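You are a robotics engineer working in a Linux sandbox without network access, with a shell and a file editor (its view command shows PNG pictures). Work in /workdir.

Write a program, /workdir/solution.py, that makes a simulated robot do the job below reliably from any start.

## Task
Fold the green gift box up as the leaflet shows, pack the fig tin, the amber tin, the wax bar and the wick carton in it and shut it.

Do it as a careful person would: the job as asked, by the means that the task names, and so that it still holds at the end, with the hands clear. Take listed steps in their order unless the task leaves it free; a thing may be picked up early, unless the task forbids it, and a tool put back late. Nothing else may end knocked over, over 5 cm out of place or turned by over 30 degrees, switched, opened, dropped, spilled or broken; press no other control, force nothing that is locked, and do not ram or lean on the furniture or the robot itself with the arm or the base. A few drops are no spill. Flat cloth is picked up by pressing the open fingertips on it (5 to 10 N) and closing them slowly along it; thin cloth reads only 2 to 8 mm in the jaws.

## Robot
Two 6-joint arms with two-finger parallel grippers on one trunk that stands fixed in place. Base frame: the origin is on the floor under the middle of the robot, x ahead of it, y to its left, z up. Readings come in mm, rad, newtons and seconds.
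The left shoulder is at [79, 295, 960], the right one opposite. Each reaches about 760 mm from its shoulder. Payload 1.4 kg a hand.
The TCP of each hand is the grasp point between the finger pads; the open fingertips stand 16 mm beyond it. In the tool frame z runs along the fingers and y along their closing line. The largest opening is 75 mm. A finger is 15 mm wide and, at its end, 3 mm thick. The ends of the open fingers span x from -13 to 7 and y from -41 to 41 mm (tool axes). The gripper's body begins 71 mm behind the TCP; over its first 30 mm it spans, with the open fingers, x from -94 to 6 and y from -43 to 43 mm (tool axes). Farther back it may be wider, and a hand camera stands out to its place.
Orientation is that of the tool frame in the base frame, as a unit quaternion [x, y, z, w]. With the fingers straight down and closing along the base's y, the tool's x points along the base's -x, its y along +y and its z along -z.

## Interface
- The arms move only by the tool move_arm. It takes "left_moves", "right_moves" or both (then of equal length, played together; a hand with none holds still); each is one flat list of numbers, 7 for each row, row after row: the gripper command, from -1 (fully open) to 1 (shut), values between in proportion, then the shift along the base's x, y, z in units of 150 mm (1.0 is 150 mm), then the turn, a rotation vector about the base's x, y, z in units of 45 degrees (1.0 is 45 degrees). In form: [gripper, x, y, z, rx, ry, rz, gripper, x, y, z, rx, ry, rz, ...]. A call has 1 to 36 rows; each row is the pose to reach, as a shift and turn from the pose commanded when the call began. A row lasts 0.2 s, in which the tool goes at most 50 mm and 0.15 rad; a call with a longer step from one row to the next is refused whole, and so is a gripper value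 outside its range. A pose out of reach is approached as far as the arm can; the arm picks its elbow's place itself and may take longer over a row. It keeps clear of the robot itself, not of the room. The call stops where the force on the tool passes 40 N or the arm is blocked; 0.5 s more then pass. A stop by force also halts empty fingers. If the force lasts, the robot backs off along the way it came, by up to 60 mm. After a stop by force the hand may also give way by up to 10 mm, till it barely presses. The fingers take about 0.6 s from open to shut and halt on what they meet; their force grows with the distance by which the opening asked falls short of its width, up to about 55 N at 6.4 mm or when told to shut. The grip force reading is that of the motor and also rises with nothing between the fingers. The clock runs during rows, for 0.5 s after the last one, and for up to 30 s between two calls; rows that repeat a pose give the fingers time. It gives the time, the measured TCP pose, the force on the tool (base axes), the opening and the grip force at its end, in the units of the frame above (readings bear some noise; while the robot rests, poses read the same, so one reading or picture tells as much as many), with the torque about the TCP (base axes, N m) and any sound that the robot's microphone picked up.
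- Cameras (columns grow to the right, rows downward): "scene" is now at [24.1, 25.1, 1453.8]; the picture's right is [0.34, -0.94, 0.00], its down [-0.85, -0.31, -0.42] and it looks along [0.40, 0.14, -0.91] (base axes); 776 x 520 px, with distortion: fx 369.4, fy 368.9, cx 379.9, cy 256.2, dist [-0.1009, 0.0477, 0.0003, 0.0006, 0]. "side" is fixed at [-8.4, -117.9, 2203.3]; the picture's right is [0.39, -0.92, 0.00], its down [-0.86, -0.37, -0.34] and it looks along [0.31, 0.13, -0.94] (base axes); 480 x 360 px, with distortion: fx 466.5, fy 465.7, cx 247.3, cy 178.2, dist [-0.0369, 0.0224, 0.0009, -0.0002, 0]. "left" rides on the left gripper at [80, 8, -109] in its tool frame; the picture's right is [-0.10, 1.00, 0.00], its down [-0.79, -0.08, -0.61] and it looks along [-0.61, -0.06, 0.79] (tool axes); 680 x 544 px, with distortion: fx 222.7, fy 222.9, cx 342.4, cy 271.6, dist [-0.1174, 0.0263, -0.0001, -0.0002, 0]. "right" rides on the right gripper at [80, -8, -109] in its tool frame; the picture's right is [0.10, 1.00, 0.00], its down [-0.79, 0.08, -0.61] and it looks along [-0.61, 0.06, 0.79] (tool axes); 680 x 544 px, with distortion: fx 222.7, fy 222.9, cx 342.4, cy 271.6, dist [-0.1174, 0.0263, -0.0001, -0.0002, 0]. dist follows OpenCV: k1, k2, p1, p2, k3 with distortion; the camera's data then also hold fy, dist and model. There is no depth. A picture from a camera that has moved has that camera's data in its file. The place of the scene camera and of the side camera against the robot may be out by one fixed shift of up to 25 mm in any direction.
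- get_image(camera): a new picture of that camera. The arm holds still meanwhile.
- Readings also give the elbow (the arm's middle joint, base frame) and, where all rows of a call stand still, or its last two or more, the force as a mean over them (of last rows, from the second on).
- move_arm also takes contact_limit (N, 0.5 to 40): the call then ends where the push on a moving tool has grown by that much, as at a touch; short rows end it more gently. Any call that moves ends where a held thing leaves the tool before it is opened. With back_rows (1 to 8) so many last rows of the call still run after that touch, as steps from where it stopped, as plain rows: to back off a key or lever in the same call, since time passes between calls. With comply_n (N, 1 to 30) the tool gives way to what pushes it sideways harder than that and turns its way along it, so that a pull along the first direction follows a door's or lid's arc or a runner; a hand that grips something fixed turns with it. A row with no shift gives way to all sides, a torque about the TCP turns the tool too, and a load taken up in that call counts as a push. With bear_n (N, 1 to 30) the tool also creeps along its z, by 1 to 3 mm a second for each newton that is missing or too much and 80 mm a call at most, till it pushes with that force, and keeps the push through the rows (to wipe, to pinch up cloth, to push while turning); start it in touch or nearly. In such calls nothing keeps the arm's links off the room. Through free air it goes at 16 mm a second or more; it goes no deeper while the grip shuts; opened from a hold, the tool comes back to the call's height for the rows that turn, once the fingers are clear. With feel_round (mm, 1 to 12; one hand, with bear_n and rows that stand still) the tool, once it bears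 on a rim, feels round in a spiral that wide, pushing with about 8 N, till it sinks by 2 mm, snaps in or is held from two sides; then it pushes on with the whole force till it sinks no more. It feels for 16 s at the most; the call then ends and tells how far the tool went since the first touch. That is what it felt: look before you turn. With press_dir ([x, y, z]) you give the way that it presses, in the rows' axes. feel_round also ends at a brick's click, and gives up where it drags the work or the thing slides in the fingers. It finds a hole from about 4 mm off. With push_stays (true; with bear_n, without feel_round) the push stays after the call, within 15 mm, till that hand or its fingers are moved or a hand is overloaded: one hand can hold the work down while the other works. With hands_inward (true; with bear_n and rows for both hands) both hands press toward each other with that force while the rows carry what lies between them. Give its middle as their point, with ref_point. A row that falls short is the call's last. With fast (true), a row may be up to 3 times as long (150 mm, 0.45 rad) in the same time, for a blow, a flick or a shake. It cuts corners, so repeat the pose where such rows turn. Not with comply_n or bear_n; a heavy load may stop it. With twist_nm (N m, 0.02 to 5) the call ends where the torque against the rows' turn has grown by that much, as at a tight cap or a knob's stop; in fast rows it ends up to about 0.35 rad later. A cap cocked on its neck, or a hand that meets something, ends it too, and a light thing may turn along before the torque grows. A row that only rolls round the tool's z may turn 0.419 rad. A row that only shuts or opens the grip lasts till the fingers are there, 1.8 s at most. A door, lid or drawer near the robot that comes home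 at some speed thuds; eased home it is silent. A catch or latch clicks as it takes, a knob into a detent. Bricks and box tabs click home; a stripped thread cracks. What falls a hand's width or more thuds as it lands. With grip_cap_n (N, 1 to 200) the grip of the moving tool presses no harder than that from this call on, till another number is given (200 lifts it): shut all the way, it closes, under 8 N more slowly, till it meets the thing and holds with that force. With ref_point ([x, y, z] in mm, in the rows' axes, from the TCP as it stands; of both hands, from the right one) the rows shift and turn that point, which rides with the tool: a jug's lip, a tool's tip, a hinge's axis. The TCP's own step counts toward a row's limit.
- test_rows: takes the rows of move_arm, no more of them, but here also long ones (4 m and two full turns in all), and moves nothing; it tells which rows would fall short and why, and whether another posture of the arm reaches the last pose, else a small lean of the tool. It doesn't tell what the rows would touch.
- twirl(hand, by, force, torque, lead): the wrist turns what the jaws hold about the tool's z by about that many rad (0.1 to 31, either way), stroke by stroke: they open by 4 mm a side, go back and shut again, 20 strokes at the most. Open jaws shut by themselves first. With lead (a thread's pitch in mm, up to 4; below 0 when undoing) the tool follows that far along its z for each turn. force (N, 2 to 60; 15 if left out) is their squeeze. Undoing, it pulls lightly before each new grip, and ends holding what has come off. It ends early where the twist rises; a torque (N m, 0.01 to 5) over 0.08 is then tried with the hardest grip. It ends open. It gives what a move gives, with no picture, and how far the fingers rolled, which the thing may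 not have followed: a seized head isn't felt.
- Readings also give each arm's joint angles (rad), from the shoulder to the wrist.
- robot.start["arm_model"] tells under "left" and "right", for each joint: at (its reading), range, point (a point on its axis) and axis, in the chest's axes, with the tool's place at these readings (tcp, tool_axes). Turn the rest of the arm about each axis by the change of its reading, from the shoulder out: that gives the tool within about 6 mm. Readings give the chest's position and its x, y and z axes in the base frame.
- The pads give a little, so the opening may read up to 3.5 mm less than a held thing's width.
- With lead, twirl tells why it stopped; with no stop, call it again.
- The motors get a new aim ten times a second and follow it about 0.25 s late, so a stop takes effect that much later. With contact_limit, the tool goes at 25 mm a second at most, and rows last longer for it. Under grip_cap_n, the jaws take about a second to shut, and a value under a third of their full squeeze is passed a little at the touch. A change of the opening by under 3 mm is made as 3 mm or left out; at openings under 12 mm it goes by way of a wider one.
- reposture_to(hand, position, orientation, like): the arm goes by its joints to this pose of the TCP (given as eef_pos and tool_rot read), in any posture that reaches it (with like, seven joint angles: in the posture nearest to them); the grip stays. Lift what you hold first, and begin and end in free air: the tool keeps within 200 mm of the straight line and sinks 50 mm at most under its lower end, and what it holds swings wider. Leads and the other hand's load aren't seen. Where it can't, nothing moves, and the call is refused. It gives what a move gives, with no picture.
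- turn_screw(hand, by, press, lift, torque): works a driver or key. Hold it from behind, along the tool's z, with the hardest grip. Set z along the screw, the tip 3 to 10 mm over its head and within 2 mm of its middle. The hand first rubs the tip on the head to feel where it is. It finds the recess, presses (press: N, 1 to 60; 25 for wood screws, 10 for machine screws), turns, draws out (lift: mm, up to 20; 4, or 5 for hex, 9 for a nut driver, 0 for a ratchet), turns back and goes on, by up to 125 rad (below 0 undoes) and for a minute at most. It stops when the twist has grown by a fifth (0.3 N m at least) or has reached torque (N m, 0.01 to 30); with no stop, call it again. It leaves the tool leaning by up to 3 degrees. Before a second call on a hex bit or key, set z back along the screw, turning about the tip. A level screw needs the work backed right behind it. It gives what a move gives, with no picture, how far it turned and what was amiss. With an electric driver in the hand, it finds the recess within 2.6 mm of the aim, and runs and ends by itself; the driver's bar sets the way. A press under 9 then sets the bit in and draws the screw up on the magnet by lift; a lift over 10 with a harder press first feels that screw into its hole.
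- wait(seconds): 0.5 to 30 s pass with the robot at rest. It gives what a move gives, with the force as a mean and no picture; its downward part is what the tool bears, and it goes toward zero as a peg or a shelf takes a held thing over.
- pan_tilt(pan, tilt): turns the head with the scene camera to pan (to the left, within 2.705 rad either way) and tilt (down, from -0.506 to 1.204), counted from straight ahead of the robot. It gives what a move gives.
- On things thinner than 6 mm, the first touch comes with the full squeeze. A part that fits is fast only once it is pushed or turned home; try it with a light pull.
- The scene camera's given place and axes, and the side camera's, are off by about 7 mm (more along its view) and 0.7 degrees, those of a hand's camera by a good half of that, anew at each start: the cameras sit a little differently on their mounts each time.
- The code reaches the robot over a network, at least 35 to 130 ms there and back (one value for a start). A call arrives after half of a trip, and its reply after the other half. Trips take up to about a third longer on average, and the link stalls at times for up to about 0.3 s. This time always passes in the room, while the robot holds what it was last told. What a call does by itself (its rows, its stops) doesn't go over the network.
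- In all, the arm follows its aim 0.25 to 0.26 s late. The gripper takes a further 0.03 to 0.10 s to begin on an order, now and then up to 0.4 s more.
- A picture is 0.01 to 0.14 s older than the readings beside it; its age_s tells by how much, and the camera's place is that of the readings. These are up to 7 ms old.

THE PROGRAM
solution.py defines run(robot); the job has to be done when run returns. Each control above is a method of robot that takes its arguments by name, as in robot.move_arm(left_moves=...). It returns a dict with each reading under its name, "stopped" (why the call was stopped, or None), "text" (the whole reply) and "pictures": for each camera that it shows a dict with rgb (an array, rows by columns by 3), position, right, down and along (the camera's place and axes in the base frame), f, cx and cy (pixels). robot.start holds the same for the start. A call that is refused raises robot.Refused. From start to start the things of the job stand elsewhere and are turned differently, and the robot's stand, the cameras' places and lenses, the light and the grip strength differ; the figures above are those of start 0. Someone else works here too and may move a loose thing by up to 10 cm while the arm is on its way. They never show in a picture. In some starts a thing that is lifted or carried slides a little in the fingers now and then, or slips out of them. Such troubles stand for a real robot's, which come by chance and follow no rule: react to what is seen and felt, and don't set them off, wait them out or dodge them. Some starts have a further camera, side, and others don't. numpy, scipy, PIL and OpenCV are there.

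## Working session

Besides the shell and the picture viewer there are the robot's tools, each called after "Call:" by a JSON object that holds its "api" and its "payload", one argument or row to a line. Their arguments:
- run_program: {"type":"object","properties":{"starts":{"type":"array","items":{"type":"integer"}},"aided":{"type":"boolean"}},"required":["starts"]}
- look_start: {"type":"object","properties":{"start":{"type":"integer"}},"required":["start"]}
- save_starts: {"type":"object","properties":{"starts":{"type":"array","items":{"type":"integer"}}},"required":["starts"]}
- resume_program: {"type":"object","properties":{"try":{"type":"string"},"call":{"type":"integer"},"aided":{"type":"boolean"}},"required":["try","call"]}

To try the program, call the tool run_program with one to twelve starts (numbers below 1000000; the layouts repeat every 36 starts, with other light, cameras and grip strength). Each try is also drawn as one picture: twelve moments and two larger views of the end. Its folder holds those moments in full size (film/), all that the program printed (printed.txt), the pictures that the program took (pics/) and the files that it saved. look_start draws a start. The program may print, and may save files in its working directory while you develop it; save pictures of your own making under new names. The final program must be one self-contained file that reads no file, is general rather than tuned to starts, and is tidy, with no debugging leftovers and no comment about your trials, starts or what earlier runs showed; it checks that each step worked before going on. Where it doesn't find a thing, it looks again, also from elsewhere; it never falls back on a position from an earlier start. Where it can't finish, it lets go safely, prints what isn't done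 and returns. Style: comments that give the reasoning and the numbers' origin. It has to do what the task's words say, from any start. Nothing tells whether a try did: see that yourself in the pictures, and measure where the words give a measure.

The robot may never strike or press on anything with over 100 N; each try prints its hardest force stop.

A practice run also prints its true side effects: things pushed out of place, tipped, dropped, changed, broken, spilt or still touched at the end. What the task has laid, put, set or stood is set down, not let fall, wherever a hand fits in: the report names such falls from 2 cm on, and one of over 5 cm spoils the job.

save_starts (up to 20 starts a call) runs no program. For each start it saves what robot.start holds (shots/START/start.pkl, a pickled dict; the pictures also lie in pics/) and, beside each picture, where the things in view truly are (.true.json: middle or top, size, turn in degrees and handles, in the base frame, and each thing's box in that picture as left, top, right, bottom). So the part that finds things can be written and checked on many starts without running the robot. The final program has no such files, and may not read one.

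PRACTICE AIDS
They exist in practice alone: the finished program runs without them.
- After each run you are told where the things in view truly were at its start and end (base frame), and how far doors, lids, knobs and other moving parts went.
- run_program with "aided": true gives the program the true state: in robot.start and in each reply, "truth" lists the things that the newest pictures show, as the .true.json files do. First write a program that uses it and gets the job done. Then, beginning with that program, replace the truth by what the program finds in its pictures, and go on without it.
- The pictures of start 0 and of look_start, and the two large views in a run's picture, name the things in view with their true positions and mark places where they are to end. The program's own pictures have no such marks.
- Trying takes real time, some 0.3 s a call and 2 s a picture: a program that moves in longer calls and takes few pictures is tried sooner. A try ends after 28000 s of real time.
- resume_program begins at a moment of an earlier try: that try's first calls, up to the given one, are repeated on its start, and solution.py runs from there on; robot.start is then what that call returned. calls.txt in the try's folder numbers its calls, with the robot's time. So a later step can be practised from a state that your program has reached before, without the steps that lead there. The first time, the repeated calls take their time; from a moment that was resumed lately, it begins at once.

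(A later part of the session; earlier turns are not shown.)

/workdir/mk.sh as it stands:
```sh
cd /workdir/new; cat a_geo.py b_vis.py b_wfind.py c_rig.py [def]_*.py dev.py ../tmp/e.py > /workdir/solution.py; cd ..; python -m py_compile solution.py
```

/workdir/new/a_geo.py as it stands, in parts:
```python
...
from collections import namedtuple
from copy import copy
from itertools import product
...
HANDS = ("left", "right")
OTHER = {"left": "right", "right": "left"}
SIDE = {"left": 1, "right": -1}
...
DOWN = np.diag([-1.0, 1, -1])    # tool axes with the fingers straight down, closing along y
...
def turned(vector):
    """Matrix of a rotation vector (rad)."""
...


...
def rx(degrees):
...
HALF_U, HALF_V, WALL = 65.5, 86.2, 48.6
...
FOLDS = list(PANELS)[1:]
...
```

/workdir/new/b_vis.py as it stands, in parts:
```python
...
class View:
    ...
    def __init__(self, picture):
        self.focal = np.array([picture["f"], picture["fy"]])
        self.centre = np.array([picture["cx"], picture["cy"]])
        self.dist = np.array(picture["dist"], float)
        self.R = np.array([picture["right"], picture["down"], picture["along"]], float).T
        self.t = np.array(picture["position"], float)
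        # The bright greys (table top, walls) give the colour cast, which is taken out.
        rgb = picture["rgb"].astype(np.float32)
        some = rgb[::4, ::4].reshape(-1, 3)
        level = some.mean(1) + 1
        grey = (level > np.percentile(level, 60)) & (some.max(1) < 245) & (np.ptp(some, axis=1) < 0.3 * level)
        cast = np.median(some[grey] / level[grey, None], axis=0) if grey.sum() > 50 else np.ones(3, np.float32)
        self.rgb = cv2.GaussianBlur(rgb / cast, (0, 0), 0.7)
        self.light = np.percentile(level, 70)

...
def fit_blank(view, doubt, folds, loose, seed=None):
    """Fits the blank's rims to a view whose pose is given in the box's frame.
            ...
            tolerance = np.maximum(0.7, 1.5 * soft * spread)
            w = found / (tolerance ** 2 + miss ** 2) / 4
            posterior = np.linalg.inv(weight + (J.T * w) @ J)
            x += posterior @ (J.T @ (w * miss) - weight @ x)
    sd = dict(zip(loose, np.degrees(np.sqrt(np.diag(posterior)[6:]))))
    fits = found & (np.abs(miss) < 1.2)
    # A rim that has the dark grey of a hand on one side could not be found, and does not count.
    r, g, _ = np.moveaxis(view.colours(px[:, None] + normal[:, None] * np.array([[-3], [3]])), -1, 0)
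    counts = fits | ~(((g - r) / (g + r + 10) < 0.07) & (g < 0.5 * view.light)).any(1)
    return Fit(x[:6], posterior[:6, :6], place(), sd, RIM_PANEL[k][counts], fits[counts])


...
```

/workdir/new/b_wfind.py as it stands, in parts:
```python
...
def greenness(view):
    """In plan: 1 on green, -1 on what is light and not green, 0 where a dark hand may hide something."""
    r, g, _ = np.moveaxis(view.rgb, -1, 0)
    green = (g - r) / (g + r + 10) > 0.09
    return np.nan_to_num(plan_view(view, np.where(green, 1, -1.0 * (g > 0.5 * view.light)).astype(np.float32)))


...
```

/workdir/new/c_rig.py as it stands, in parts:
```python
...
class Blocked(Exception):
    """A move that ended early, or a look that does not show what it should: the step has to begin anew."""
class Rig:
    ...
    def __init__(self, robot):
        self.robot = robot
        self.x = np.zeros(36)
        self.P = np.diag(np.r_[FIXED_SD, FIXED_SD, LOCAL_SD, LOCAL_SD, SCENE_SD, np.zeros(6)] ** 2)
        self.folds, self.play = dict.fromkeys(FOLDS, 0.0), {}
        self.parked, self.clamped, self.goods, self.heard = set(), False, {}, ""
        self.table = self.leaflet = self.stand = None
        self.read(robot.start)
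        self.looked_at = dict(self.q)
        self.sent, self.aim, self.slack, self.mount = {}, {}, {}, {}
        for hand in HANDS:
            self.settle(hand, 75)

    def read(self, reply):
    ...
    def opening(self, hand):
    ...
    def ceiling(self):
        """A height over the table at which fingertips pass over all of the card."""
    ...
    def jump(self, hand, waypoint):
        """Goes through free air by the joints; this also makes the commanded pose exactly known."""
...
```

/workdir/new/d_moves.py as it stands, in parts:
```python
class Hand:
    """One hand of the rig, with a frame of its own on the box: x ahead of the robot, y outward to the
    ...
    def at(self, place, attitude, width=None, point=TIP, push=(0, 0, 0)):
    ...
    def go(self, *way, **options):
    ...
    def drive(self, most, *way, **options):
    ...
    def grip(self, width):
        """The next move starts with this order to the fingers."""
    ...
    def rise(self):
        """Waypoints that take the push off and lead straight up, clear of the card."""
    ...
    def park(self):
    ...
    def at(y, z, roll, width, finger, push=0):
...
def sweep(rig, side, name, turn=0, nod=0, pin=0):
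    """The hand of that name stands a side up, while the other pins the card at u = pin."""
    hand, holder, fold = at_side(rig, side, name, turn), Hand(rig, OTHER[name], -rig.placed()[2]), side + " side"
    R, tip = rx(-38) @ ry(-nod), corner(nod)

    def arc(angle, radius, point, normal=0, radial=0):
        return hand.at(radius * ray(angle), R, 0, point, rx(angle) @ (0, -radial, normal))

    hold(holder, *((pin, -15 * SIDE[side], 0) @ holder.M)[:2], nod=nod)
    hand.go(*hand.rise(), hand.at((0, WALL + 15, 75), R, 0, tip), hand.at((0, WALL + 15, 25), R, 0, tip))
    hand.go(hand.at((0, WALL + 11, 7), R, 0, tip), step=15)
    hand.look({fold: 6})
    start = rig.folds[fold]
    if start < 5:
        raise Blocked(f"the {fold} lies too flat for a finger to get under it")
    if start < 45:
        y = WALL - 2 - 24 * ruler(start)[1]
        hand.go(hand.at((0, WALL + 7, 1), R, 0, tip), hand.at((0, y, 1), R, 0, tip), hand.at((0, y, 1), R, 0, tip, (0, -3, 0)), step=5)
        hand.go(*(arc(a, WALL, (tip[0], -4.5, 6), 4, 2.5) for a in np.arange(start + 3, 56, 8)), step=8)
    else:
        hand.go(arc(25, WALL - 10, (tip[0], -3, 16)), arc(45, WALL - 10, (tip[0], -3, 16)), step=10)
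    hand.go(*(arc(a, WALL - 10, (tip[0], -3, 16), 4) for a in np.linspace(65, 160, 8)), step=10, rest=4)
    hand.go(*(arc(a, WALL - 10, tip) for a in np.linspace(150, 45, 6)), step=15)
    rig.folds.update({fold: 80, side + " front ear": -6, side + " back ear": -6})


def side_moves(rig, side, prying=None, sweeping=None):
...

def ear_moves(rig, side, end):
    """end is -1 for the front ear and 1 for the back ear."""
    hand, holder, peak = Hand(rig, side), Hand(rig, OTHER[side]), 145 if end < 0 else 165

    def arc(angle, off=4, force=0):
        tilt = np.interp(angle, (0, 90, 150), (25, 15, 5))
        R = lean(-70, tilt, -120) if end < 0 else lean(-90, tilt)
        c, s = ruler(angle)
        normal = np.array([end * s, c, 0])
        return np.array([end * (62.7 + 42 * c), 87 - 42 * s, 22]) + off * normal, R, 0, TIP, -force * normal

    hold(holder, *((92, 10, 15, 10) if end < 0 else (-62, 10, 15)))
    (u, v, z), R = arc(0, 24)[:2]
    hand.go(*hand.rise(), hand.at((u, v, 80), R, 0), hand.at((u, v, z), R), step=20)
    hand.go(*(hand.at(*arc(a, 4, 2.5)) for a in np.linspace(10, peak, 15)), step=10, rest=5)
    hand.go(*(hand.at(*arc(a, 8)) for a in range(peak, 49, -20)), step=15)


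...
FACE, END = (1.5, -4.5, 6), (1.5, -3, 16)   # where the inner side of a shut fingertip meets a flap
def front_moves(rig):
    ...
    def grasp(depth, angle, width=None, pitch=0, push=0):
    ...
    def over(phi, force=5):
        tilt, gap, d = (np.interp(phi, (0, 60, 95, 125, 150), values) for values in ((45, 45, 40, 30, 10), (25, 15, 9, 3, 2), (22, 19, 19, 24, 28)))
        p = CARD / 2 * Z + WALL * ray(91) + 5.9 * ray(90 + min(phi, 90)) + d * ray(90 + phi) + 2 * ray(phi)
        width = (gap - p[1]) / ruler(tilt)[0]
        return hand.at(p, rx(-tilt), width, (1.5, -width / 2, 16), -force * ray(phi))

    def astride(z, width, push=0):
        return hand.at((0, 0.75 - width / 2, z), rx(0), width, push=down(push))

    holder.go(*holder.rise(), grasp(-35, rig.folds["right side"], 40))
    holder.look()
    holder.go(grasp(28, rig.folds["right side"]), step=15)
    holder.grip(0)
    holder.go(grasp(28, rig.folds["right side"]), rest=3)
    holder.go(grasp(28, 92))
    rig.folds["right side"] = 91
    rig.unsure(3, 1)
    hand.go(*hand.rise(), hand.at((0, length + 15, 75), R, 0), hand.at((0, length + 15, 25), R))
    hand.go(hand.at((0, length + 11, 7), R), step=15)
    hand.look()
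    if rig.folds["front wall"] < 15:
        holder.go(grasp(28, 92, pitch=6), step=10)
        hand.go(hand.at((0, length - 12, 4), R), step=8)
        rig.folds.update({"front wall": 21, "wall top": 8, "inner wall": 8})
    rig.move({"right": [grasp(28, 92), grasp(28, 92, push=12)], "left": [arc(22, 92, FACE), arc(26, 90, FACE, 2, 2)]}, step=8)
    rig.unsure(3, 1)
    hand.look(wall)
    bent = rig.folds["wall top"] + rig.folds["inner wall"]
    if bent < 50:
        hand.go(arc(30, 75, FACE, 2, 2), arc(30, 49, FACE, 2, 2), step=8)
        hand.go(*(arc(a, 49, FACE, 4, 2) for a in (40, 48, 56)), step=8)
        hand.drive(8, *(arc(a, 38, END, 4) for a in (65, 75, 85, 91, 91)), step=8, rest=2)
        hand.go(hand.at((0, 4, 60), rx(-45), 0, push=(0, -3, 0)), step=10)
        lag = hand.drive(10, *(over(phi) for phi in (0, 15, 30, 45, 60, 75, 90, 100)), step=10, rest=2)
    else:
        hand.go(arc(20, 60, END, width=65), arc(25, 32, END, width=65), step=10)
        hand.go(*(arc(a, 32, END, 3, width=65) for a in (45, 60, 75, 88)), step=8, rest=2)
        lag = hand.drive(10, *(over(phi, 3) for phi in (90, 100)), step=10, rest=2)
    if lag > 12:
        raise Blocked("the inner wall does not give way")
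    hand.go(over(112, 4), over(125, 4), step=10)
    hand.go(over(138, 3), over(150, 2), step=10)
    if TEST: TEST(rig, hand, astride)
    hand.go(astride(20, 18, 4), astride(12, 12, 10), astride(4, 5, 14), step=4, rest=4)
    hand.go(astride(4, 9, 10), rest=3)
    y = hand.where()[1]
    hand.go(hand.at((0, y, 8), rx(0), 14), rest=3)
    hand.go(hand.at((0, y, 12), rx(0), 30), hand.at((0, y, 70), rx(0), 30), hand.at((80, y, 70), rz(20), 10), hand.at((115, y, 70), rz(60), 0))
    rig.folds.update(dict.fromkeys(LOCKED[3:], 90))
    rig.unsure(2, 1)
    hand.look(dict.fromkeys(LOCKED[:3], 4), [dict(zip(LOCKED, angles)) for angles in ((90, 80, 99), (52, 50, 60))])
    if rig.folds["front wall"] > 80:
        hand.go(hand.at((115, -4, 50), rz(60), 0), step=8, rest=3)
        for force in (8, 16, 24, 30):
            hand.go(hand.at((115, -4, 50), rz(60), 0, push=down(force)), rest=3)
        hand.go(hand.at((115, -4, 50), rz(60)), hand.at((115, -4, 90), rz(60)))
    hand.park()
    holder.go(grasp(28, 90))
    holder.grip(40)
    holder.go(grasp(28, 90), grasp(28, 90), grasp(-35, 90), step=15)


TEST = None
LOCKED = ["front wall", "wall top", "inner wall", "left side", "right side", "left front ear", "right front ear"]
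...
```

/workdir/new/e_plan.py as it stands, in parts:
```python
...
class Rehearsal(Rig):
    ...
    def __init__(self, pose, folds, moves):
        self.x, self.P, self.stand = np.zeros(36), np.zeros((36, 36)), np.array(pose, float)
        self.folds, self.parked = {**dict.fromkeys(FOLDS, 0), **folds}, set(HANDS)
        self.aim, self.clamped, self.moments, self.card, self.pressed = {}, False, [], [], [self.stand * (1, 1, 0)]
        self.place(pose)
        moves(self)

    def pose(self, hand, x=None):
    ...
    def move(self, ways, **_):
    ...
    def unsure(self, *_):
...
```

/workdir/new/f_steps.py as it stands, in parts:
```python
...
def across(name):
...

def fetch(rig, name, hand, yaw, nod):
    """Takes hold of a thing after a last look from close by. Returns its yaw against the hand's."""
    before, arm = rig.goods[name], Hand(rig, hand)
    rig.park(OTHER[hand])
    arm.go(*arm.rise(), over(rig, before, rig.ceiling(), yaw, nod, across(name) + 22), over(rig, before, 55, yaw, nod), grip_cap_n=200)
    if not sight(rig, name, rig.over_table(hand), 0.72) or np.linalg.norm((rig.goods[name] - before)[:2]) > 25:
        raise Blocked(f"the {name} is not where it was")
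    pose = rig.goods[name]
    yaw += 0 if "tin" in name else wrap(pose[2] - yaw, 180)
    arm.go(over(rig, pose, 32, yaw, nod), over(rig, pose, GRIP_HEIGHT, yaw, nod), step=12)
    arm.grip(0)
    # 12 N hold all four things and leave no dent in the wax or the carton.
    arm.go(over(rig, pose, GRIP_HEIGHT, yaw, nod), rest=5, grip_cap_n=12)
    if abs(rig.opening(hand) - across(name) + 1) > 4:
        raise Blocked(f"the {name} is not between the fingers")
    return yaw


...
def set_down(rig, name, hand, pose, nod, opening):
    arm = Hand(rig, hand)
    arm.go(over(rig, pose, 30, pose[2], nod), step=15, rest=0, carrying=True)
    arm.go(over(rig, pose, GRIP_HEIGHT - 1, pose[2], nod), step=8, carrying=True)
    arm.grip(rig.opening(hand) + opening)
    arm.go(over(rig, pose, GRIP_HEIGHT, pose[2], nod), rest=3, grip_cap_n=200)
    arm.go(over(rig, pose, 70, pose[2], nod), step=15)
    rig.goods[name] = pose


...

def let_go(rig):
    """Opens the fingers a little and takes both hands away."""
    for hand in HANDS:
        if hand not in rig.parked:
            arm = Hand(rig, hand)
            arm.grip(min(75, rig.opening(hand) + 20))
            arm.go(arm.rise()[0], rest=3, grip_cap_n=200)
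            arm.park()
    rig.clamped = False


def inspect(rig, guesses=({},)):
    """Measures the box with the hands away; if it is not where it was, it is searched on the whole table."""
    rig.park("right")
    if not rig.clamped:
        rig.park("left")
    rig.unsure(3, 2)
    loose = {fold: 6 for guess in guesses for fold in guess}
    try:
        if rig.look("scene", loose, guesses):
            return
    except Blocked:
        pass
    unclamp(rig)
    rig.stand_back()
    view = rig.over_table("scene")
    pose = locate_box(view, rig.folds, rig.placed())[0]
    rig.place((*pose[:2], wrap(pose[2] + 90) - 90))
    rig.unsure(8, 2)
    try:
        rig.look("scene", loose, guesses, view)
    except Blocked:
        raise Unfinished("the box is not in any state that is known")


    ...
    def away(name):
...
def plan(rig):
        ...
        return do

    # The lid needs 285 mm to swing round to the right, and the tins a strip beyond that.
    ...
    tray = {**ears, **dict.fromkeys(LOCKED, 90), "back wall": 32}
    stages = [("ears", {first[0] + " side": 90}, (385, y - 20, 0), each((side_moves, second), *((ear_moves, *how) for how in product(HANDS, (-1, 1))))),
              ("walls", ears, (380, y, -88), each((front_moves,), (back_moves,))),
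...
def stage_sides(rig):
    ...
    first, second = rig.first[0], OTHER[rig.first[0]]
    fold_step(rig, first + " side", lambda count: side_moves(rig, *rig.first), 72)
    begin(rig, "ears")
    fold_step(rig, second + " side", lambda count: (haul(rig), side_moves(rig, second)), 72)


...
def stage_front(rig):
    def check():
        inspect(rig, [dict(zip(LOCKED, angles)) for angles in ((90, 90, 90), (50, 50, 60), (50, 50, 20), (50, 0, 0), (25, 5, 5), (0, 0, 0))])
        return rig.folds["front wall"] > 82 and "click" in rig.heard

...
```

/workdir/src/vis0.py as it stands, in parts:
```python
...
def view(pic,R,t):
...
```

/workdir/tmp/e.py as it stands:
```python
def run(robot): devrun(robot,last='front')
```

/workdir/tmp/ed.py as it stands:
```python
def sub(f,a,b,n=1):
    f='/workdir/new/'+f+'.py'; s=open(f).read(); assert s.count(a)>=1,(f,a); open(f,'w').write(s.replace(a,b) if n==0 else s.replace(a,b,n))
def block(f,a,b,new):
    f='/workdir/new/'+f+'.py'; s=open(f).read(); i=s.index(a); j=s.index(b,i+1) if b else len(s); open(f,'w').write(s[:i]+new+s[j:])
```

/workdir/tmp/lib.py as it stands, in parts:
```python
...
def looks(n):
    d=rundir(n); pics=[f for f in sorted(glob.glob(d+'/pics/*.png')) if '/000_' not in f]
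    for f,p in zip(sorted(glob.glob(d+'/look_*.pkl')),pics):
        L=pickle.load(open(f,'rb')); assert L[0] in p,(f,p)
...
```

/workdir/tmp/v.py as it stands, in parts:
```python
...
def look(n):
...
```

View /workdir/tmp/a.png

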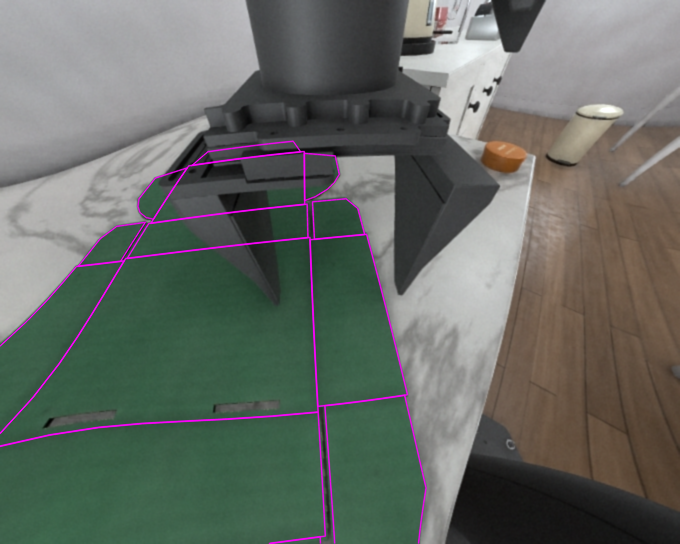

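```bash
cd /workdir; python - <<'E'
import sys; sys.path.insert(0,'tmp')
from ed import *
sub('b_vis','(g < 0.5 * view.light)).any(1)','(g < 0.62 * view.light)).any(1)')
sub('b_vis','np.percentile(level, 70)','np.percentile(level, 80)')
sub('b_wfind','(g > 0.5 * view.light)','(g > 0.45 * view.light)')
sub('d_moves','145 if end < 0 else 165','165')
sub('d_moves','''    holder.go(grasp(28, 92))
    rig.folds["right side"] = 91
''','''    holder.go(grasp(28, 78))
    rig.folds["right side"] = 78
''')
sub('d_moves','grasp(28, 92, pitch=6)','grasp(28, 78, pitch=6)')
sub('d_moves','[grasp(28, 92), grasp(28, 92, push=12)]','[grasp(28, 78), grasp(28, 78, push=12)]')
sub('d_moves','''        hand.go(hand.at((0, 4, 60)''','''        holder.go(grasp(28, 90, push=12))
        hand.go(hand.at((0, 4, 60)''')
sub('d_moves','''        lag = hand.drive(10, *(over(phi, 3)''','''        holder.go(grasp(28, 90, push=12))
        lag = hand.drive(10, *(over(phi, 3)''')
sub('f_steps','''[dict(zip(LOCKED, angles)) for angles in ((90, 90, 90), (50, 50, 60), (50, 50, 20), (50, 0, 0), (25, 5, 5), (0, 0, 0))])''',
'''[dict(zip(LOCKED, angles)) for angles in ((90, 90, 90), *product((3, 25, 50), (3, 30, 55), (3, 30, 60)))])''')
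E
cat > tmp/t12.py <<'E'
import sys; a=sys.argv[1:]; 
for run in a:
    sys.argv=['',run]; __name__='x'; exec(open('/workdir/tmp/v.py').read())
    out=[]
    for f in sorted(glob.glob(d+'/look_*.pkl'))[:40]:
        n=int(f[-7:-4]); v,L=look(n)
        if not L[7] or L[0]=='scene' and n>5: continue
        v.R,v.t=turned(L[7][0][3:])@v.R,v.t+L[7][0][:3]; fit=fit_blank(v,np.diag(np.repeat([.5,.003],3)**2),L[7][1],{})
        out.append('%d:%.2f'%(n,fit.fits.mean()))
    print(*out)
E
python tmp/t12.py 086_start0 086_start13; sh mk.sh
```

```text
4:0.99 6:0.95 8:0.91 10:0.89 12:0.85 15:0.86 17:0.85 19:0.81 21:0.84 36:0.65 42:0.65 48:0.66 54:0.65
4:0.99 6:0.91 8:0.84 10:0.85 12:0.74 15:0.91 17:0.86 19:0.82 21:0.75 25:0.76 34:0.95 54:0.96 59:0.70 63:0.75 72:0.90 135:0.92 140:0.91 143:0.89 149:0.91 153:0.95 177:0.69 190:0.74 196:0.71 198:0.89 221:0.20 228:0.69 234:0.68 236:0.80 259:0.24 266:0.69 272:0.65
```

Call:
{"api": "run_program", "payload": {
  "starts": [13,0],
  "aided": true
}}

```text
start 13: the program ran to its end; ended at 410 s after 206 calls; force stops 0; side effects: gift front is still touched; gift roll is still touched; gift inner is still touched; gift right side is still touched; picture: runs/087_start13/film.png
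truly, at the start (base frame, mm): green gift box middle [398.0, -27.0, 741.0], turned -88.0 degrees; fig tin middle [269.0, -210.0, 749.0], turned -6.0 degrees; green gift box inside top [400.0, -27.0, 742.0], turned -88.0 degrees; amber tin middle [400.0, -235.0, 749.0], turned 120.0 degrees; wax bar middle [327.0, 194.0, 749.0], turned -88.0 degrees; wick carton middle [246.0, 240.0, 749.0], turned -96.0 degrees; green gift box right side middle [403.0, -138.0, 741.0], turned to -0.0 degrees (shut 90.0, open 0.0); green gift box right front ear middle [311.0, -141.0, 741.0], turned to -0.0 degrees (shut 90.0, open 0.0); green gift box left side middle [394.0, 83.0, 741.0], turned to -0.0 degrees (shut 90.0, open 0.0); green gift box left front ear middle [302.0, 80.0, 741.0], turned to -0.0 degrees (shut 90.0, open 0.0); green gift box right back ear middle [492.0, -134.0, 741.0], turned to 0.0 degrees (shut 90.0, open 0.0); green gift box front wall middle [308.0, -31.0, 741.0], turned to -0.0 degrees (shut 90.0, open 0.0); green gift box left back ear middle [483.0, 87.0, 741.0], turned to 0.0 degrees (shut 90.0, open 0.0); green gift box wall top middle [281.0, -32.0, 741.0], turned to -0.0 degrees (shut 90.0, open 0.0); green gift box inner wall middle [254.0, -33.0, 741.0], turned to -0.0 degrees (shut 90.0, open 0.0); green gift box back wall middle [488.0, -24.0, 741.0], turned to -0.0 degrees (shut 90.0, open 0.0)
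truly, at the end (base frame, mm): green gift box middle [407.0, 64.0, 758.0], turned -166.0 degrees; fig tin middle [252.0, -263.0, 749.0], turned -159.0 degrees; green gift box inside top [407.0, 62.0, 759.0], turned -166.0 degrees; amber tin middle [331.0, -320.0, 749.0], turned 15.0 degrees; wax bar middle [317.0, 341.0, 749.0], turned 45.0 degrees; wick carton middle [246.0, 240.0, 749.0], turned -96.0 degrees; green gift box right front ear middle [334.0, 104.0, 799.0], turned to 88.2 degrees (shut 90.0, open 0.0); green gift box right side middle [321.0, 37.0, 781.0], turned to 81.2 degrees (shut 90.0, open 0.0); green gift box right back ear middle [361.0, -16.0, 772.0], turned to 90.8 degrees (shut 90.0, open 0.0); green gift box inner wall middle [397.0, 101.0, 821.0], turned to 103.1 degrees (shut 90.0, open 0.0); green gift box wall top middle [391.0, 124.0, 824.0], turned to -3.8 degrees (shut 90.0, open 0.0); green gift box front wall middle [391.0, 125.0, 797.0], turned to 80.7 degrees (shut 90.0, open 0.0); green gift box back wall middle [428.0, -22.0, 743.0], turned to 9.6 degrees (shut 90.0, open 0.0); green gift box left front ear middle [457.0, 123.0, 798.0], turned to 110.3 degrees (shut 90.0, open 0.0); green gift box right lid wing middle [352.0, -132.0, 741.0], turned to 1.1 degrees (shut 90.0, open 0.0); green gift box left side middle [495.0, 81.0, 783.0], turned to 80.7 degrees (shut 90.0, open 0.0)
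truly, parts that move: green gift box right side turns from 90 (shut) to 0 (open) degrees: -0 at the start, -0 to 143.9 on the way, 81.2 at the end; green gift box right front ear turns from 90 (shut) to 0 (open) degrees: -0 at the start, -17.2 to 168.2 on the way, 88.2 at the end; green gift box left side turns from 90 (shut) to 0 (open) degrees: -0 at the start, -0 to 145.2 on the way, 80.7 at the end; green gift box left front ear turns from 90 (shut) to 0 (open) degrees: -0 at the start, -20.6 to 165.3 on the way, 110.3 at the end; green gift box right back ear turns from 90 (shut) to 0 (open) degrees: 0 at the start, -17.2 to 170.7 on the way, 90.8 at the end; green gift box front wall turns from 90 (shut) to 0 (open) degrees: -0 at the start, -0 to 94.6 on the way, 80.7 at the end; green gift box left back ear turns from 90 (shut) to 0 (open) degrees: 0 at the start, -20.6 to 170.5 on the way, 90.9 at the end; green gift box wall top turns from 90 (shut) to 0 (open) degrees: -0 at the start, -8 to 86.9 on the way, -3.8 at the end
fold and lock the front wall: the box is not as expected

start 0: the program ran to its end; ended at 606 s after 308 calls; force stops 1, the hardest at 40 N; side effects: none; picture: runs/087_start0/film.png
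truly, at the start (base frame, mm): green gift box middle [463.0, 64.0, 741.0], turned -139.0 degrees; fig tin middle [475.0, -266.0, 749.0], turned -104.0 degrees; green gift box inside top [464.0, 63.0, 742.0], turned -139.0 degrees; amber tin middle [344.0, -116.0, 749.0], turned 149.0 degrees; wax bar middle [602.0, 284.0, 749.0], turned -70.0 degrees; wick carton middle [424.0, 386.0, 749.0], turned 168.0 degrees; green gift box inner wall middle [370.0, 174.0, 741.0], turned to -0.0 degrees (shut 90.0, open 0.0); green gift box wall top middle [387.0, 153.0, 741.0], turned to -0.0 degrees (shut 90.0, open 0.0); green gift box front wall middle [405.0, 133.0, 741.0], turned to -0.0 degrees (shut 90.0, open 0.0); green gift box right front ear middle [320.0, 63.0, 741.0], turned to -0.0 degrees (shut 90.0, open 0.0); green gift box left front ear middle [488.0, 206.0, 741.0], turned to -0.0 degrees (shut 90.0, open 0.0); green gift box right side middle [379.0, -7.0, 741.0], turned to -0.0 degrees (shut 90.0, open 0.0); green gift box left side middle [548.0, 136.0, 741.0], turned to -0.0 degrees (shut 90.0, open 0.0); kettle switch middle [557.0, -737.0, 838.0], turned to 0.0 degrees (shut 0.0, open 14.0); green gift box back wall middle [522.0, -4.0, 741.0], turned to -0.0 degrees (shut 90.0, open 0.0); kettle lid middle [655.0, -685.0, 1015.0], turned to -0.0 degrees (shut 0.0, open 82.0)
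truly, at the end (base frame, mm): green gift box middle [382.0, 30.0, 741.0], turned -179.0 degrees; fig tin middle [539.0, -285.0, 749.0], turned 121.0 degrees; green gift box inside top [382.0, 29.0, 743.0], turned -179.0 degrees; amber tin middle [320.0, -304.0, 749.0], turned -16.0 degrees; wax bar middle [602.0, 284.0, 749.0], turned -70.0 degrees; wick carton middle [424.0, 386.0, 749.0], turned 168.0 degrees; green gift box inner wall middle [381.0, 145.0, 774.0], turned to 3.8 degrees (shut 90.0, open 0.0); green gift box lid flap middle [385.0, -226.0, 741.0], turned to 0.0 degrees (shut 90.0, open 0.0); green gift box wall top middle [381.0, 145.0, 747.0], turned to 82.1 degrees (shut 90.0, open 0.0); green gift box lid middle [384.0, -145.0, 741.0], turned to 0.0 degrees (shut 90.0, open 0.0); green gift box front wall middle [381.0, 120.0, 743.0], turned to 3.4 degrees (shut 90.0, open 0.0); green gift box right front ear middle [317.0, 92.0, 772.0], turned to 89.9 degrees (shut 90.0, open 0.0); green gift box right lid wing middle [284.0, -149.0, 741.0], turned to 0.1 degrees (shut 90.0, open 0.0); green gift box left front ear middle [445.0, 94.0, 772.0], turned to 90.6 degrees (shut 90.0, open 0.0); green gift box left lid wing middle [485.0, -147.0, 741.0], turned to 0.2 degrees (shut 90.0, open 0.0); green gift box back wall middle [383.0, -60.0, 741.0], turned to -0.0 degrees (shut 90.0, open 0.0)
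truly, parts that move: green gift box inner wall turns from 90 (shut) to 0 (open) degrees: -0 at the start, -0 to 14.7 on the way, 3.8 at the end; green gift box wall top turns from 90 (shut) to 0 (open) degrees: -0 at the start, -0 to 139.8 on the way, 82.1 at the end; green gift box front wall turns from 90 (shut) to 0 (open) degrees: -0 at the start, -2 to 16.7 on the way, 3.4 at the end; green gift box right front ear turns from 90 (shut) to 0 (open) degrees: -0 at the start, -11.9 to 168 on the way, 89.9 at the end; green gift box left front ear turns from 90 (shut) to 0 (open) degrees: -0 at the start, -18.1 to 169.1 on the way, 90.6 at the end; green gift box right side turns from 90 (shut) to 0 (open) degrees: -0 at the start, -0 to 141.8 on the way, 76.4 at the end; green gift box left side turns from 90 (shut) to 0 (open) degrees: -0 at the start, -0 to 144.3 on the way, 76.4 at the end; kettle switch turns from 0 (shut) to 14 (open) degrees: 0 at the start, 0 to 0 on the way, 0 at the end
put the amber tin aside: stopped in row 7 (right hand): the held thing left the tool; the commanded pose is now the measured one
fold and lock the front wall: stopped in row 2 (left hand): the force on the tool passed its limit at 40 N (the readings are from after the stop); the commanded pose is now the measured one
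fold and lock the front wall: the inner wall does not give way
fold and lock the front wall: the inner wall does not give way
```

```bash
cd /workdir; ./S 087 130 14
```

```text
== 087_start0
PLAN [272 -344] [664 216 0] ('right', ('left', 0, 0), ('right', 0, 0, 0)) [460 70 -49]1.0 [390 0 0]1.0 [380 40 -88]1.0 [370 0 -122
   look 49 s  261/269  box [459 72] -49 off [-5 6 -1] 1.1 rfe=-6(0) rs=73(75) rbe=-6(0) OFF
   look 51 r  206/233 [-0 -0 -0] box [459 71] -49 off [-5 5 -1] 1.1 rfe=-6(0) rbe=-6(0) OFF
   look 56 r  164/232 [1 -0 0] box [391 1] -1 off [-4 3 -1] 0.2 rfe=-6(0) rbe=-6(0) OFF
   look 60 l  123/164 [-2 -2 1] box [392 2] -1 off [-3 4 -1] 0.2 rfe=-6(0) OFF
   look 69 l  139/165 [3 1 0] box [392 1] -0 off [-3 3 -1] 0.8 rfe=-6(0) rbe=-6(0) ls=15(15) OFF
   look 76 s  230/258  box [393 2] -1 off [-2 4 -1] 0.4 rfe=-6(0) rbe=-6(0) ls=80(76) OFF
   look 84 s  249/276  box [392 3] -1 off [-3 5 -1] 0.3 rfe=-6(0) rbe=-6(0) lfe=90(91) ls=71(67) OFF
   look 92 s  243/279  box [392 3] -1 off [-3 5 -1] 0.4 rfe=-6(0) rbe=-6(0) ls=72(68) lbe=94(92) OFF
   look 100 s  280/302  box [391 2] -1 off [-4 4 -1] 0.5 rfe=90(90) rs=67(66) rbe=-6(0) OFF
   look 174 l  76/118 [2 -5 -0] box [385 32] -89 off [1 6 -2] 0.5 wt=80(61) fw=98(4) iw=99(2) OFF
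   look 185 s  260/331  box [384 31] -88 off [-3 4 -2] 1.1 wt=1(61) fw=14(4) iw=58(2) OFF
  => fold and lock the front wall False | wt=61 fw=4 rfe=89 lfe=85 rs=75 ls=77 lbe=92 rbe=91
   look 187 r  157/206 [3 0 1] box [384 34] -89 off [-3 7 -2] 0.4 wt=1(61) fw=14(4) iw=58(2) OFF
== 087_start13
PLAN [184 -400] [564 168 0] ('left', ('left', 0, 0), ('left', 0, 0, 0)) [383 -27 2]1.0 [380 0 0]1.0 [380 20 -88]1.0 [370 0 -122]1.
   look 177 l  136/189 [-6 -5 -1] box [376 12] -88 off [-10 -5 -2] 0.7 lbe=99(91) fw=58(67) iw=51(14) wt=41(64) OFF
   look 182 s  335/423  box [375 14] -88 off [-14 -2 -2] 0.5 fw=52(52) iw=31(11) wt=31(47) OFF
  => fold and lock the front wall False | rs=76 rfe=90 ls=77 lfe=88 rbe=91 fw=52 lbe=91 wt=47 iw=11
   look 184 r  154/209 [1 -0 -1] box [375 15] -88 off [-14 -1 -2] 0.6 iw=31(11) wt=31(47) OFF
   look 190 l  223/251 [3 6 -1] box [370 18] -88 off [-17 2 -1] 0.7 iw=31(11) wt=31(47) OFF
   look 192 l  200/209 [1 1 -0] box [369 19] -88 off [-16 1 -1] 0.6 fw=53(52) iw=27(11) wt=27(47) OFF
   look 204 l RAISED 1/63 [0 0 0] box [369 19] -88 off [-44 -56 -29] -17.4 tilt 12 wt=27(-8) rfe=90(100) fw=53(89) lfe=90(132) rs=
BLOCKED the box is not as expected
END Blocked the left arm falls short
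  File "solution.py", line 2003, in attempt
  File "solution.py", line 1717, in attempt
  File "solution.py", line 1681, in let_go
  File "solution.py", line 952, in go
```

```bash
cd /workdir; f(){ sed 's/ w0.0 g[34].//; s/^ \. //' | cut -c1-110; }; awk '/front wall 0/,/look 177/' runs/087_start13/log.txt | sed -n '18,45p' | f; echo; awk '/front wall 0/,/look 174/' runs/087_start0/log.txt | sed -n '13,26p' | f
```

```text
   look 149 l  255/278 [-0 6 -0] box [374 20] -88 off [-15 -2 -3] -0.2  
150  r [28 -90 43] is [32 -91 41] F [-1 1 -4] w1.5 g53  bw=2 rs=76 BOX[384 18 761 -88 6]
151  l [-154 -60 4] is [-155 -63 1] F [-1 2 0]  
152  r [25 -90 20] is [28 -94 17] F [2 -1 15] w1.5 g52  bw=0 fw=18 iw=9 rs=78 wt=10 BOX[386 18 741 -89 0]
152  l [-144 -60 29] is [-144 -62 28] F [-3 -0 -2]  
   look 153 l  232/247 [-2 2 -0] box [371 18] -89 off [-15 -0 -2] 0.4 fw=19(18) iw=9(9) wt=10(10) 
154  l [-105 -60 14] is [-104 -64 15] F [-3 -2 3]  fw=39 iw=11 wt=15
155  l [-90 -60 30] is [-87 -62 31] F [-2 -1 -3]  fw=58 iw=4 wt=8
156  l [-84 -60 33] is [-82 -62 34] F [-3 2 -4]  fw=66 iw=2 wt=5
157  l [-78 -60 35] is [-78 -62 34] F [-4 0 -2]  fw=71
158  l [-71 -60 36] is [-70 -61 34] F [-4 -0 -2]  fw=83
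159  l [-67 -60 36] is [-68 -62 34] F [-4 -1 0]  fw=88
160  l [-67 -60 36] is [-67 -61 34] F [-3 1 -2]  
161  r [25 -86 21] is [27 -86 17] F [2 -3 12] w1.5 g52  rs=90
162  l [-69 -60 60] is [-69 -62 57] F [0 1 -2]  
163  l [-79 -60 65] is [-73 -61 67] F [0 1 -2] w34.0 g0  fw=90 iw=5 lfe=91 wt=8
164  l [-74 -60 62] is [-73 -63 61] F [-3 -0 3] w39.9 g0  iw=6 wt=11
165  l [-69 -60 57] is [-72 -64 56] F [-4 -1 4] w45.8 g0  iw=10 lfe=93 rfe=92 wt=15
166  l [-65 -60 51] is [-66 -63 51] F [-4 0 6] w50.0 g0  iw=14 lfe=97 rfe=99 wt=28
167  l [-62 -60 45] is [-61 -64 47] F [-4 -1 6] w50.0 g1  lfe=101 rfe=101 wt=41
168  l [-60 -60 41] is [-58 -64 41] F [-4 -3 5] w50.0 g1  lfe=107 wt=58
169  l [-58 -60 36] is [-57 -63 38] F [-4 -2 6] w46.9 g0  lfe=110 wt=69
170  l [-56 -60 34] is [-56 -63 34] F [-2 -1 5] w44.3 g0  rfe=100 wt=82
171  l [-53 -60 28] is [-52 -63 36] F [-5 -0 9] w35.3 g1  iw=12 rfe=97 wt=87
172  l [-55 -60 24] is [-52 -62 41] F [-4 -1 12] w27.4 g14  iw=15
173  l [-64 -60 4] is [-58 -66 38] F [-4 -1 34] w18.8 g56  iw=23 lfe=106 wt=82
174  l [-62 -60 4] is [-56 -63 43] F [-7 -1 27] w18.1 g51  iw=26 wt=81
175  l [-56 -60 8] is [-56 -62 44] F [-7 -2 17] w17.9 g24  iw=28 lfe=104

140  r [25 -94 19] is [25 -92 19] F [-0 -2 3] w40.3 g0  
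141  r [25 -94 19] is [25 -92 19] F [1 -1 1] w1.6 g55  
142  r [25 -90 20] is [26 -89 20] F [3 -1 1] w1.6 g55  rs=77
143  l [-181 -60 25] is [-183 -61 22] F [0 -0 1]  
144  l [-177 -60 7] is [-177 -64 4] F [-2 -1 2]  
   look 145 l  251/286 [-3 2 0] box [379 36] -88 off [-3 2 -3] 0.9  
146  r [28 -90 43] is [32 -90 40] F [-2 1 -1] w1.6 g55  bw=2 BOX[381 27 761 -88 6]
147  l [-154 -60 4] is [-155 -62 2] F [-2 1 0]  
148  r [25 -90 20] is [29 -92 17] F [5 -0 16] w1.6 g55  bw=0 fw=14 iw=10 wt=11 BOX[384 26 741 -89 0]
148  l [-144 -60 29] is [-145 -63 27] F [-5 -0 -2]  
   look 149 l  229/246 [-6 -3 -0] box [381 30] -89 off [-3 4 -2] 0.4 wt=10(11) fw=15(14) iw=10(10) 
150  l [-105 -60 14] is [-118 -60 11] F [-9 1 4]  fw=6 iw=15 wt=49
151  l [-90 -60 30] is [-115 -59 19] F [-13 2 -1]  fw=13 iw=8 wt=52
152  l [-84 -60 33] is [-114 -59 21] F [-15 -0 1]  fw=15
```

```bash
cd /workdir; python - <<'E'
import sys; sys.path.insert(0,'tmp')
from ed import *
sub('d_moves','''    hand.go(*(arc(a, WALL - 10, (tip[0], -3, 16), 4) for a in np.linspace(65, 160, 8)), step=10, rest=4)
''','''    hand.go(*(arc(a, WALL - 10, (tip[0], -3, 16), 4) for a in (65, 80, 95, 110)), step=10)
    hand.drive(12, *(arc(a, WALL - 10, (tip[0], -3, 16), 4) for a in (125, 140, 152, 160, 160, 160)), step=10, rest=2)
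''')
sub('d_moves','''    rig.folds.update({fold: 80, side + " front ear": -6, side + " back ear": -6})
''','''    rig.folds.update({fold: 88, side + " front ear": -33, side + " back ear": -33})
    rig.play.update({side + " front ear": 4, side + " back ear": 4})
''')
sub('e_plan','self.folds, self.parked = {**dict.fromkeys(FOLDS, 0), **folds}, set(HANDS)','self.folds, self.play, self.parked = {**dict.fromkeys(FOLDS, 0), **folds}, {}, set(HANDS)')
block('d_moves','def ear_moves','    def arc(angle, off','''def ear_moves(rig, side, end, peak=165):
    """end is -1 for the front ear and 1 for the back ear."""
    hand, holder = Hand(rig, side), Hand(rig, OTHER[side])
    start = min(rig.folds[side + (" front ear" if end < 0 else " back ear")], 40)

''')
sub('d_moves','arc(0, 24)[:2]','arc(start, 20)[:2]')
sub('d_moves','np.linspace(10, peak, 15)','np.linspace(start + 10, peak, 16)')
sub('f_steps','{first[0] + " side": 90}, (385','{first[0] + " side": 90, first[0] + " front ear": -33, first[0] + " back ear": -33}, (385')
block('d_moves','    holder.go(grasp(28, 78))','    if TEST:','''    holder.go(grasp(28, 94))
    rig.folds["right side"] = 92
    rig.unsure(3, 1)
    hand.go(*hand.rise(), hand.at((0, length + 15, 75), R, 0), hand.at((0, length + 15, 25), R))
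    hand.go(hand.at((0, length + 11, 7), R), step=15)
    hand.look()
    if rig.folds["front wall"] < 15:
        holder.go(grasp(28, 94, pitch=6), step=10)
        hand.go(hand.at((0, length - 20, 4), R), step=8)
        rig.folds.update({"front wall": 12, "wall top": 5, "inner wall": 5})
    rig.move({"right": [grasp(28, 94), grasp(28, 94, push=12)], "left": [hand.at((0, length - 26, 5), R, push=(0, -1, -1))]}, step=8)
    rig.unsure(3, 1)
    hand.look(wall)
    if rig.folds["wall top"] + rig.folds["inner wall"] < 50 or rig.folds["front wall"] < 30:
        hand.drive(8, *(hand.at((0, y, 3), R, push=(0, -3, 0)) for y in (62, 52, 42)), step=6)
        hand.go(*(arc(a, 46, FACE, 4, 2) for a in (28, 38, 48, 56)), step=8)
        hand.drive(8, *(arc(a, 38, END, 4) for a in (65, 75, 85, 91, 91)), step=8, rest=2)
        hand.go(hand.at((0, 4, 60), rx(-45), 0, push=(0, -3, 0)), step=10)
        bends = 0, 15, 30, 45, 60, 75, 90
    else:
        hand.go(arc(20, 60, END, width=65), arc(25, 32, END, width=65), step=10)
        hand.go(*(arc(a, 32, END, 3, width=65) for a in (45, 60, 75, 88)), step=8, rest=2)
        bends = 70, 90
    if hand.drive(10, *(over(phi) for phi in (*bends, 100, 112, 125, 138, 150)), step=10, rest=2) > 14:
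        raise Blocked("the inner wall does not give way")
''')
sub('d_moves','(22, 19, 19, 24, 28)','(22, 19, 19, 30, 34)')
sub('d_moves','hand.at((0, y, 12), rx(0), 30), hand.at((0, y, 70), rx(0), 30)','hand.at((0, y, 12), rx(0), 30), hand.at((0, y, 25), rx(0), 60), hand.at((0, y, 70), rx(0), 60)')
sub('d_moves','    holder.go(grasp(28, 90))\n    holder.grip(40)','    holder.go(grasp(28, 90))\n    holder.grip(40)')
block('f_steps','def let_go(','def inspect(','''def let_go(rig):
    """Puts back what is carried, opens the fingers and takes both hands away."""
    if rig.load:
        (name, hand, pose, nod), rig.load = rig.load, None
        if holds(rig, name, hand):
            with suppress(Blocked):
                rig.move({hand: [*Hand(rig, hand).rise(), over(rig, pose, rig.ceiling(), pose[2], nod)]}, step=25, carrying=True)
                set_down(rig, name, hand, pose, nod, 16)
    for hand in HANDS:
        if hand not in rig.parked:
            arm = Hand(rig, hand)
            arm.grip(min(75, rig.opening(hand) + 30) * (rig.opening(hand) > 0.7))
            with suppress(Blocked):
                arm.go(arm.rise()[0], rest=3, grip_cap_n=200)
    for hand in HANDS:
        try:
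            rig.park(hand)
        except Blocked:
            rig.jump(hand, (np.array([260, SIDE[hand] * 370, 1000]), DOWN))
            rig.parked.add(hand)
    rig.clamped = False


''')
sub('a_geo','from copy import copy','from contextlib import suppress\nfrom copy import copy')
sub('c_rig','self.table = self.leaflet = self.stand = None','self.table = self.leaflet = self.stand = self.load = None')
sub('f_steps','''    if abs(rig.opening(hand) - across(name) + 1) > 4:
        raise Blocked(f"the {name} is not between the fingers")
''','''    if not holds(rig, name, hand):
        raise Blocked(f"the {name} is not between the fingers")
    rig.load = name, hand, np.array([*pose[:2], yaw]), nod
''')
sub('f_steps','def fetch(','''def holds(rig, name, hand):
    return abs(rig.opening(hand) - across(name) + 1) < 4


def fetch(''')
sub('f_steps','''    arm.grip(rig.opening(hand) + opening)
''','''    arm.grip(rig.opening(hand) + opening)
    rig.load = None
''')
sub('f_steps','side_moves(rig, *rig.first), 72)','side_moves(rig, *rig.first), 78)')
sub('f_steps','side_moves(rig, second)), 72)','side_moves(rig, second)), 78)')
E
awk '/put the amber tin aside 0/,/put the amber tin aside 1/' runs/087_start0/log.txt | sed 's/^ \. //' | cut -c1-130 | head -20; sh mk.sh
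```

```text
TRY put the amber tin aside 0 call 22
23  r [60 -212 55] is [59 -214 54] F [0 1 2] w72.0 g0  
   sight 24 amber tin 0.97 [342 -112 187] off [1 -2] z 749.0 tilt 0
25  r [59 -209 7] is [58 -210 5] F [0 1 2] w72.0 g0  
26  r [59 -209 7] is [58 -209 5] F [0 0 2] w48.2 g15  
    STOP 27 row 7 (right hand): the held thing left the tool; the comma
27  r [186 -350 25] is [138 -297 24] F [0 0 0] w17.1 g0 ['stopped in row 7 (right hand): the held thing left the tool; the command
BLOCKED stopped in row 7 (right hand): the held thing left the tool; the commanded pose is now the measured one
28  r [138 -297 24] is [138 -297 24] F [0 -0 -0] w37.0 g0  
29  r [155 -271 117] is [155 -272 116] F [-2 -1 -1] w37.0 g0  
   sight 30 amber tin 0.98 [337 -158 48] off [-0 -4] z 749.0 tilt 0
  => put the amber tin aside True | 
TRY fold the right side 0 call 30
31  l [0 -103 76] is [1 -105 76] F [-6 -0 -1] w75.0 g0  
32  l [0 -103 11] is [1 -105 13] F [-0 0 1] w75.0 g0  
   look 33 l  137/208 [-2 1 -1] box [460 71] -49 off [-3 7 -2] 0.3  
34  l [0 -100 0] is [-2 -103 -2] F [0 -2 24] w65.8 g7  
35  l [-0 -96 14] is [-1 -100 14] F [0 0 22] w58.9 g7  rs=40
36  l [-0 -99 55] is [-1 -99 52] F [0 -0 -1] w75.0 g0  rs=16
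37  l [-183 25 117] is [-186 25 116] F [2 3 -0] w75.0 g0  
```

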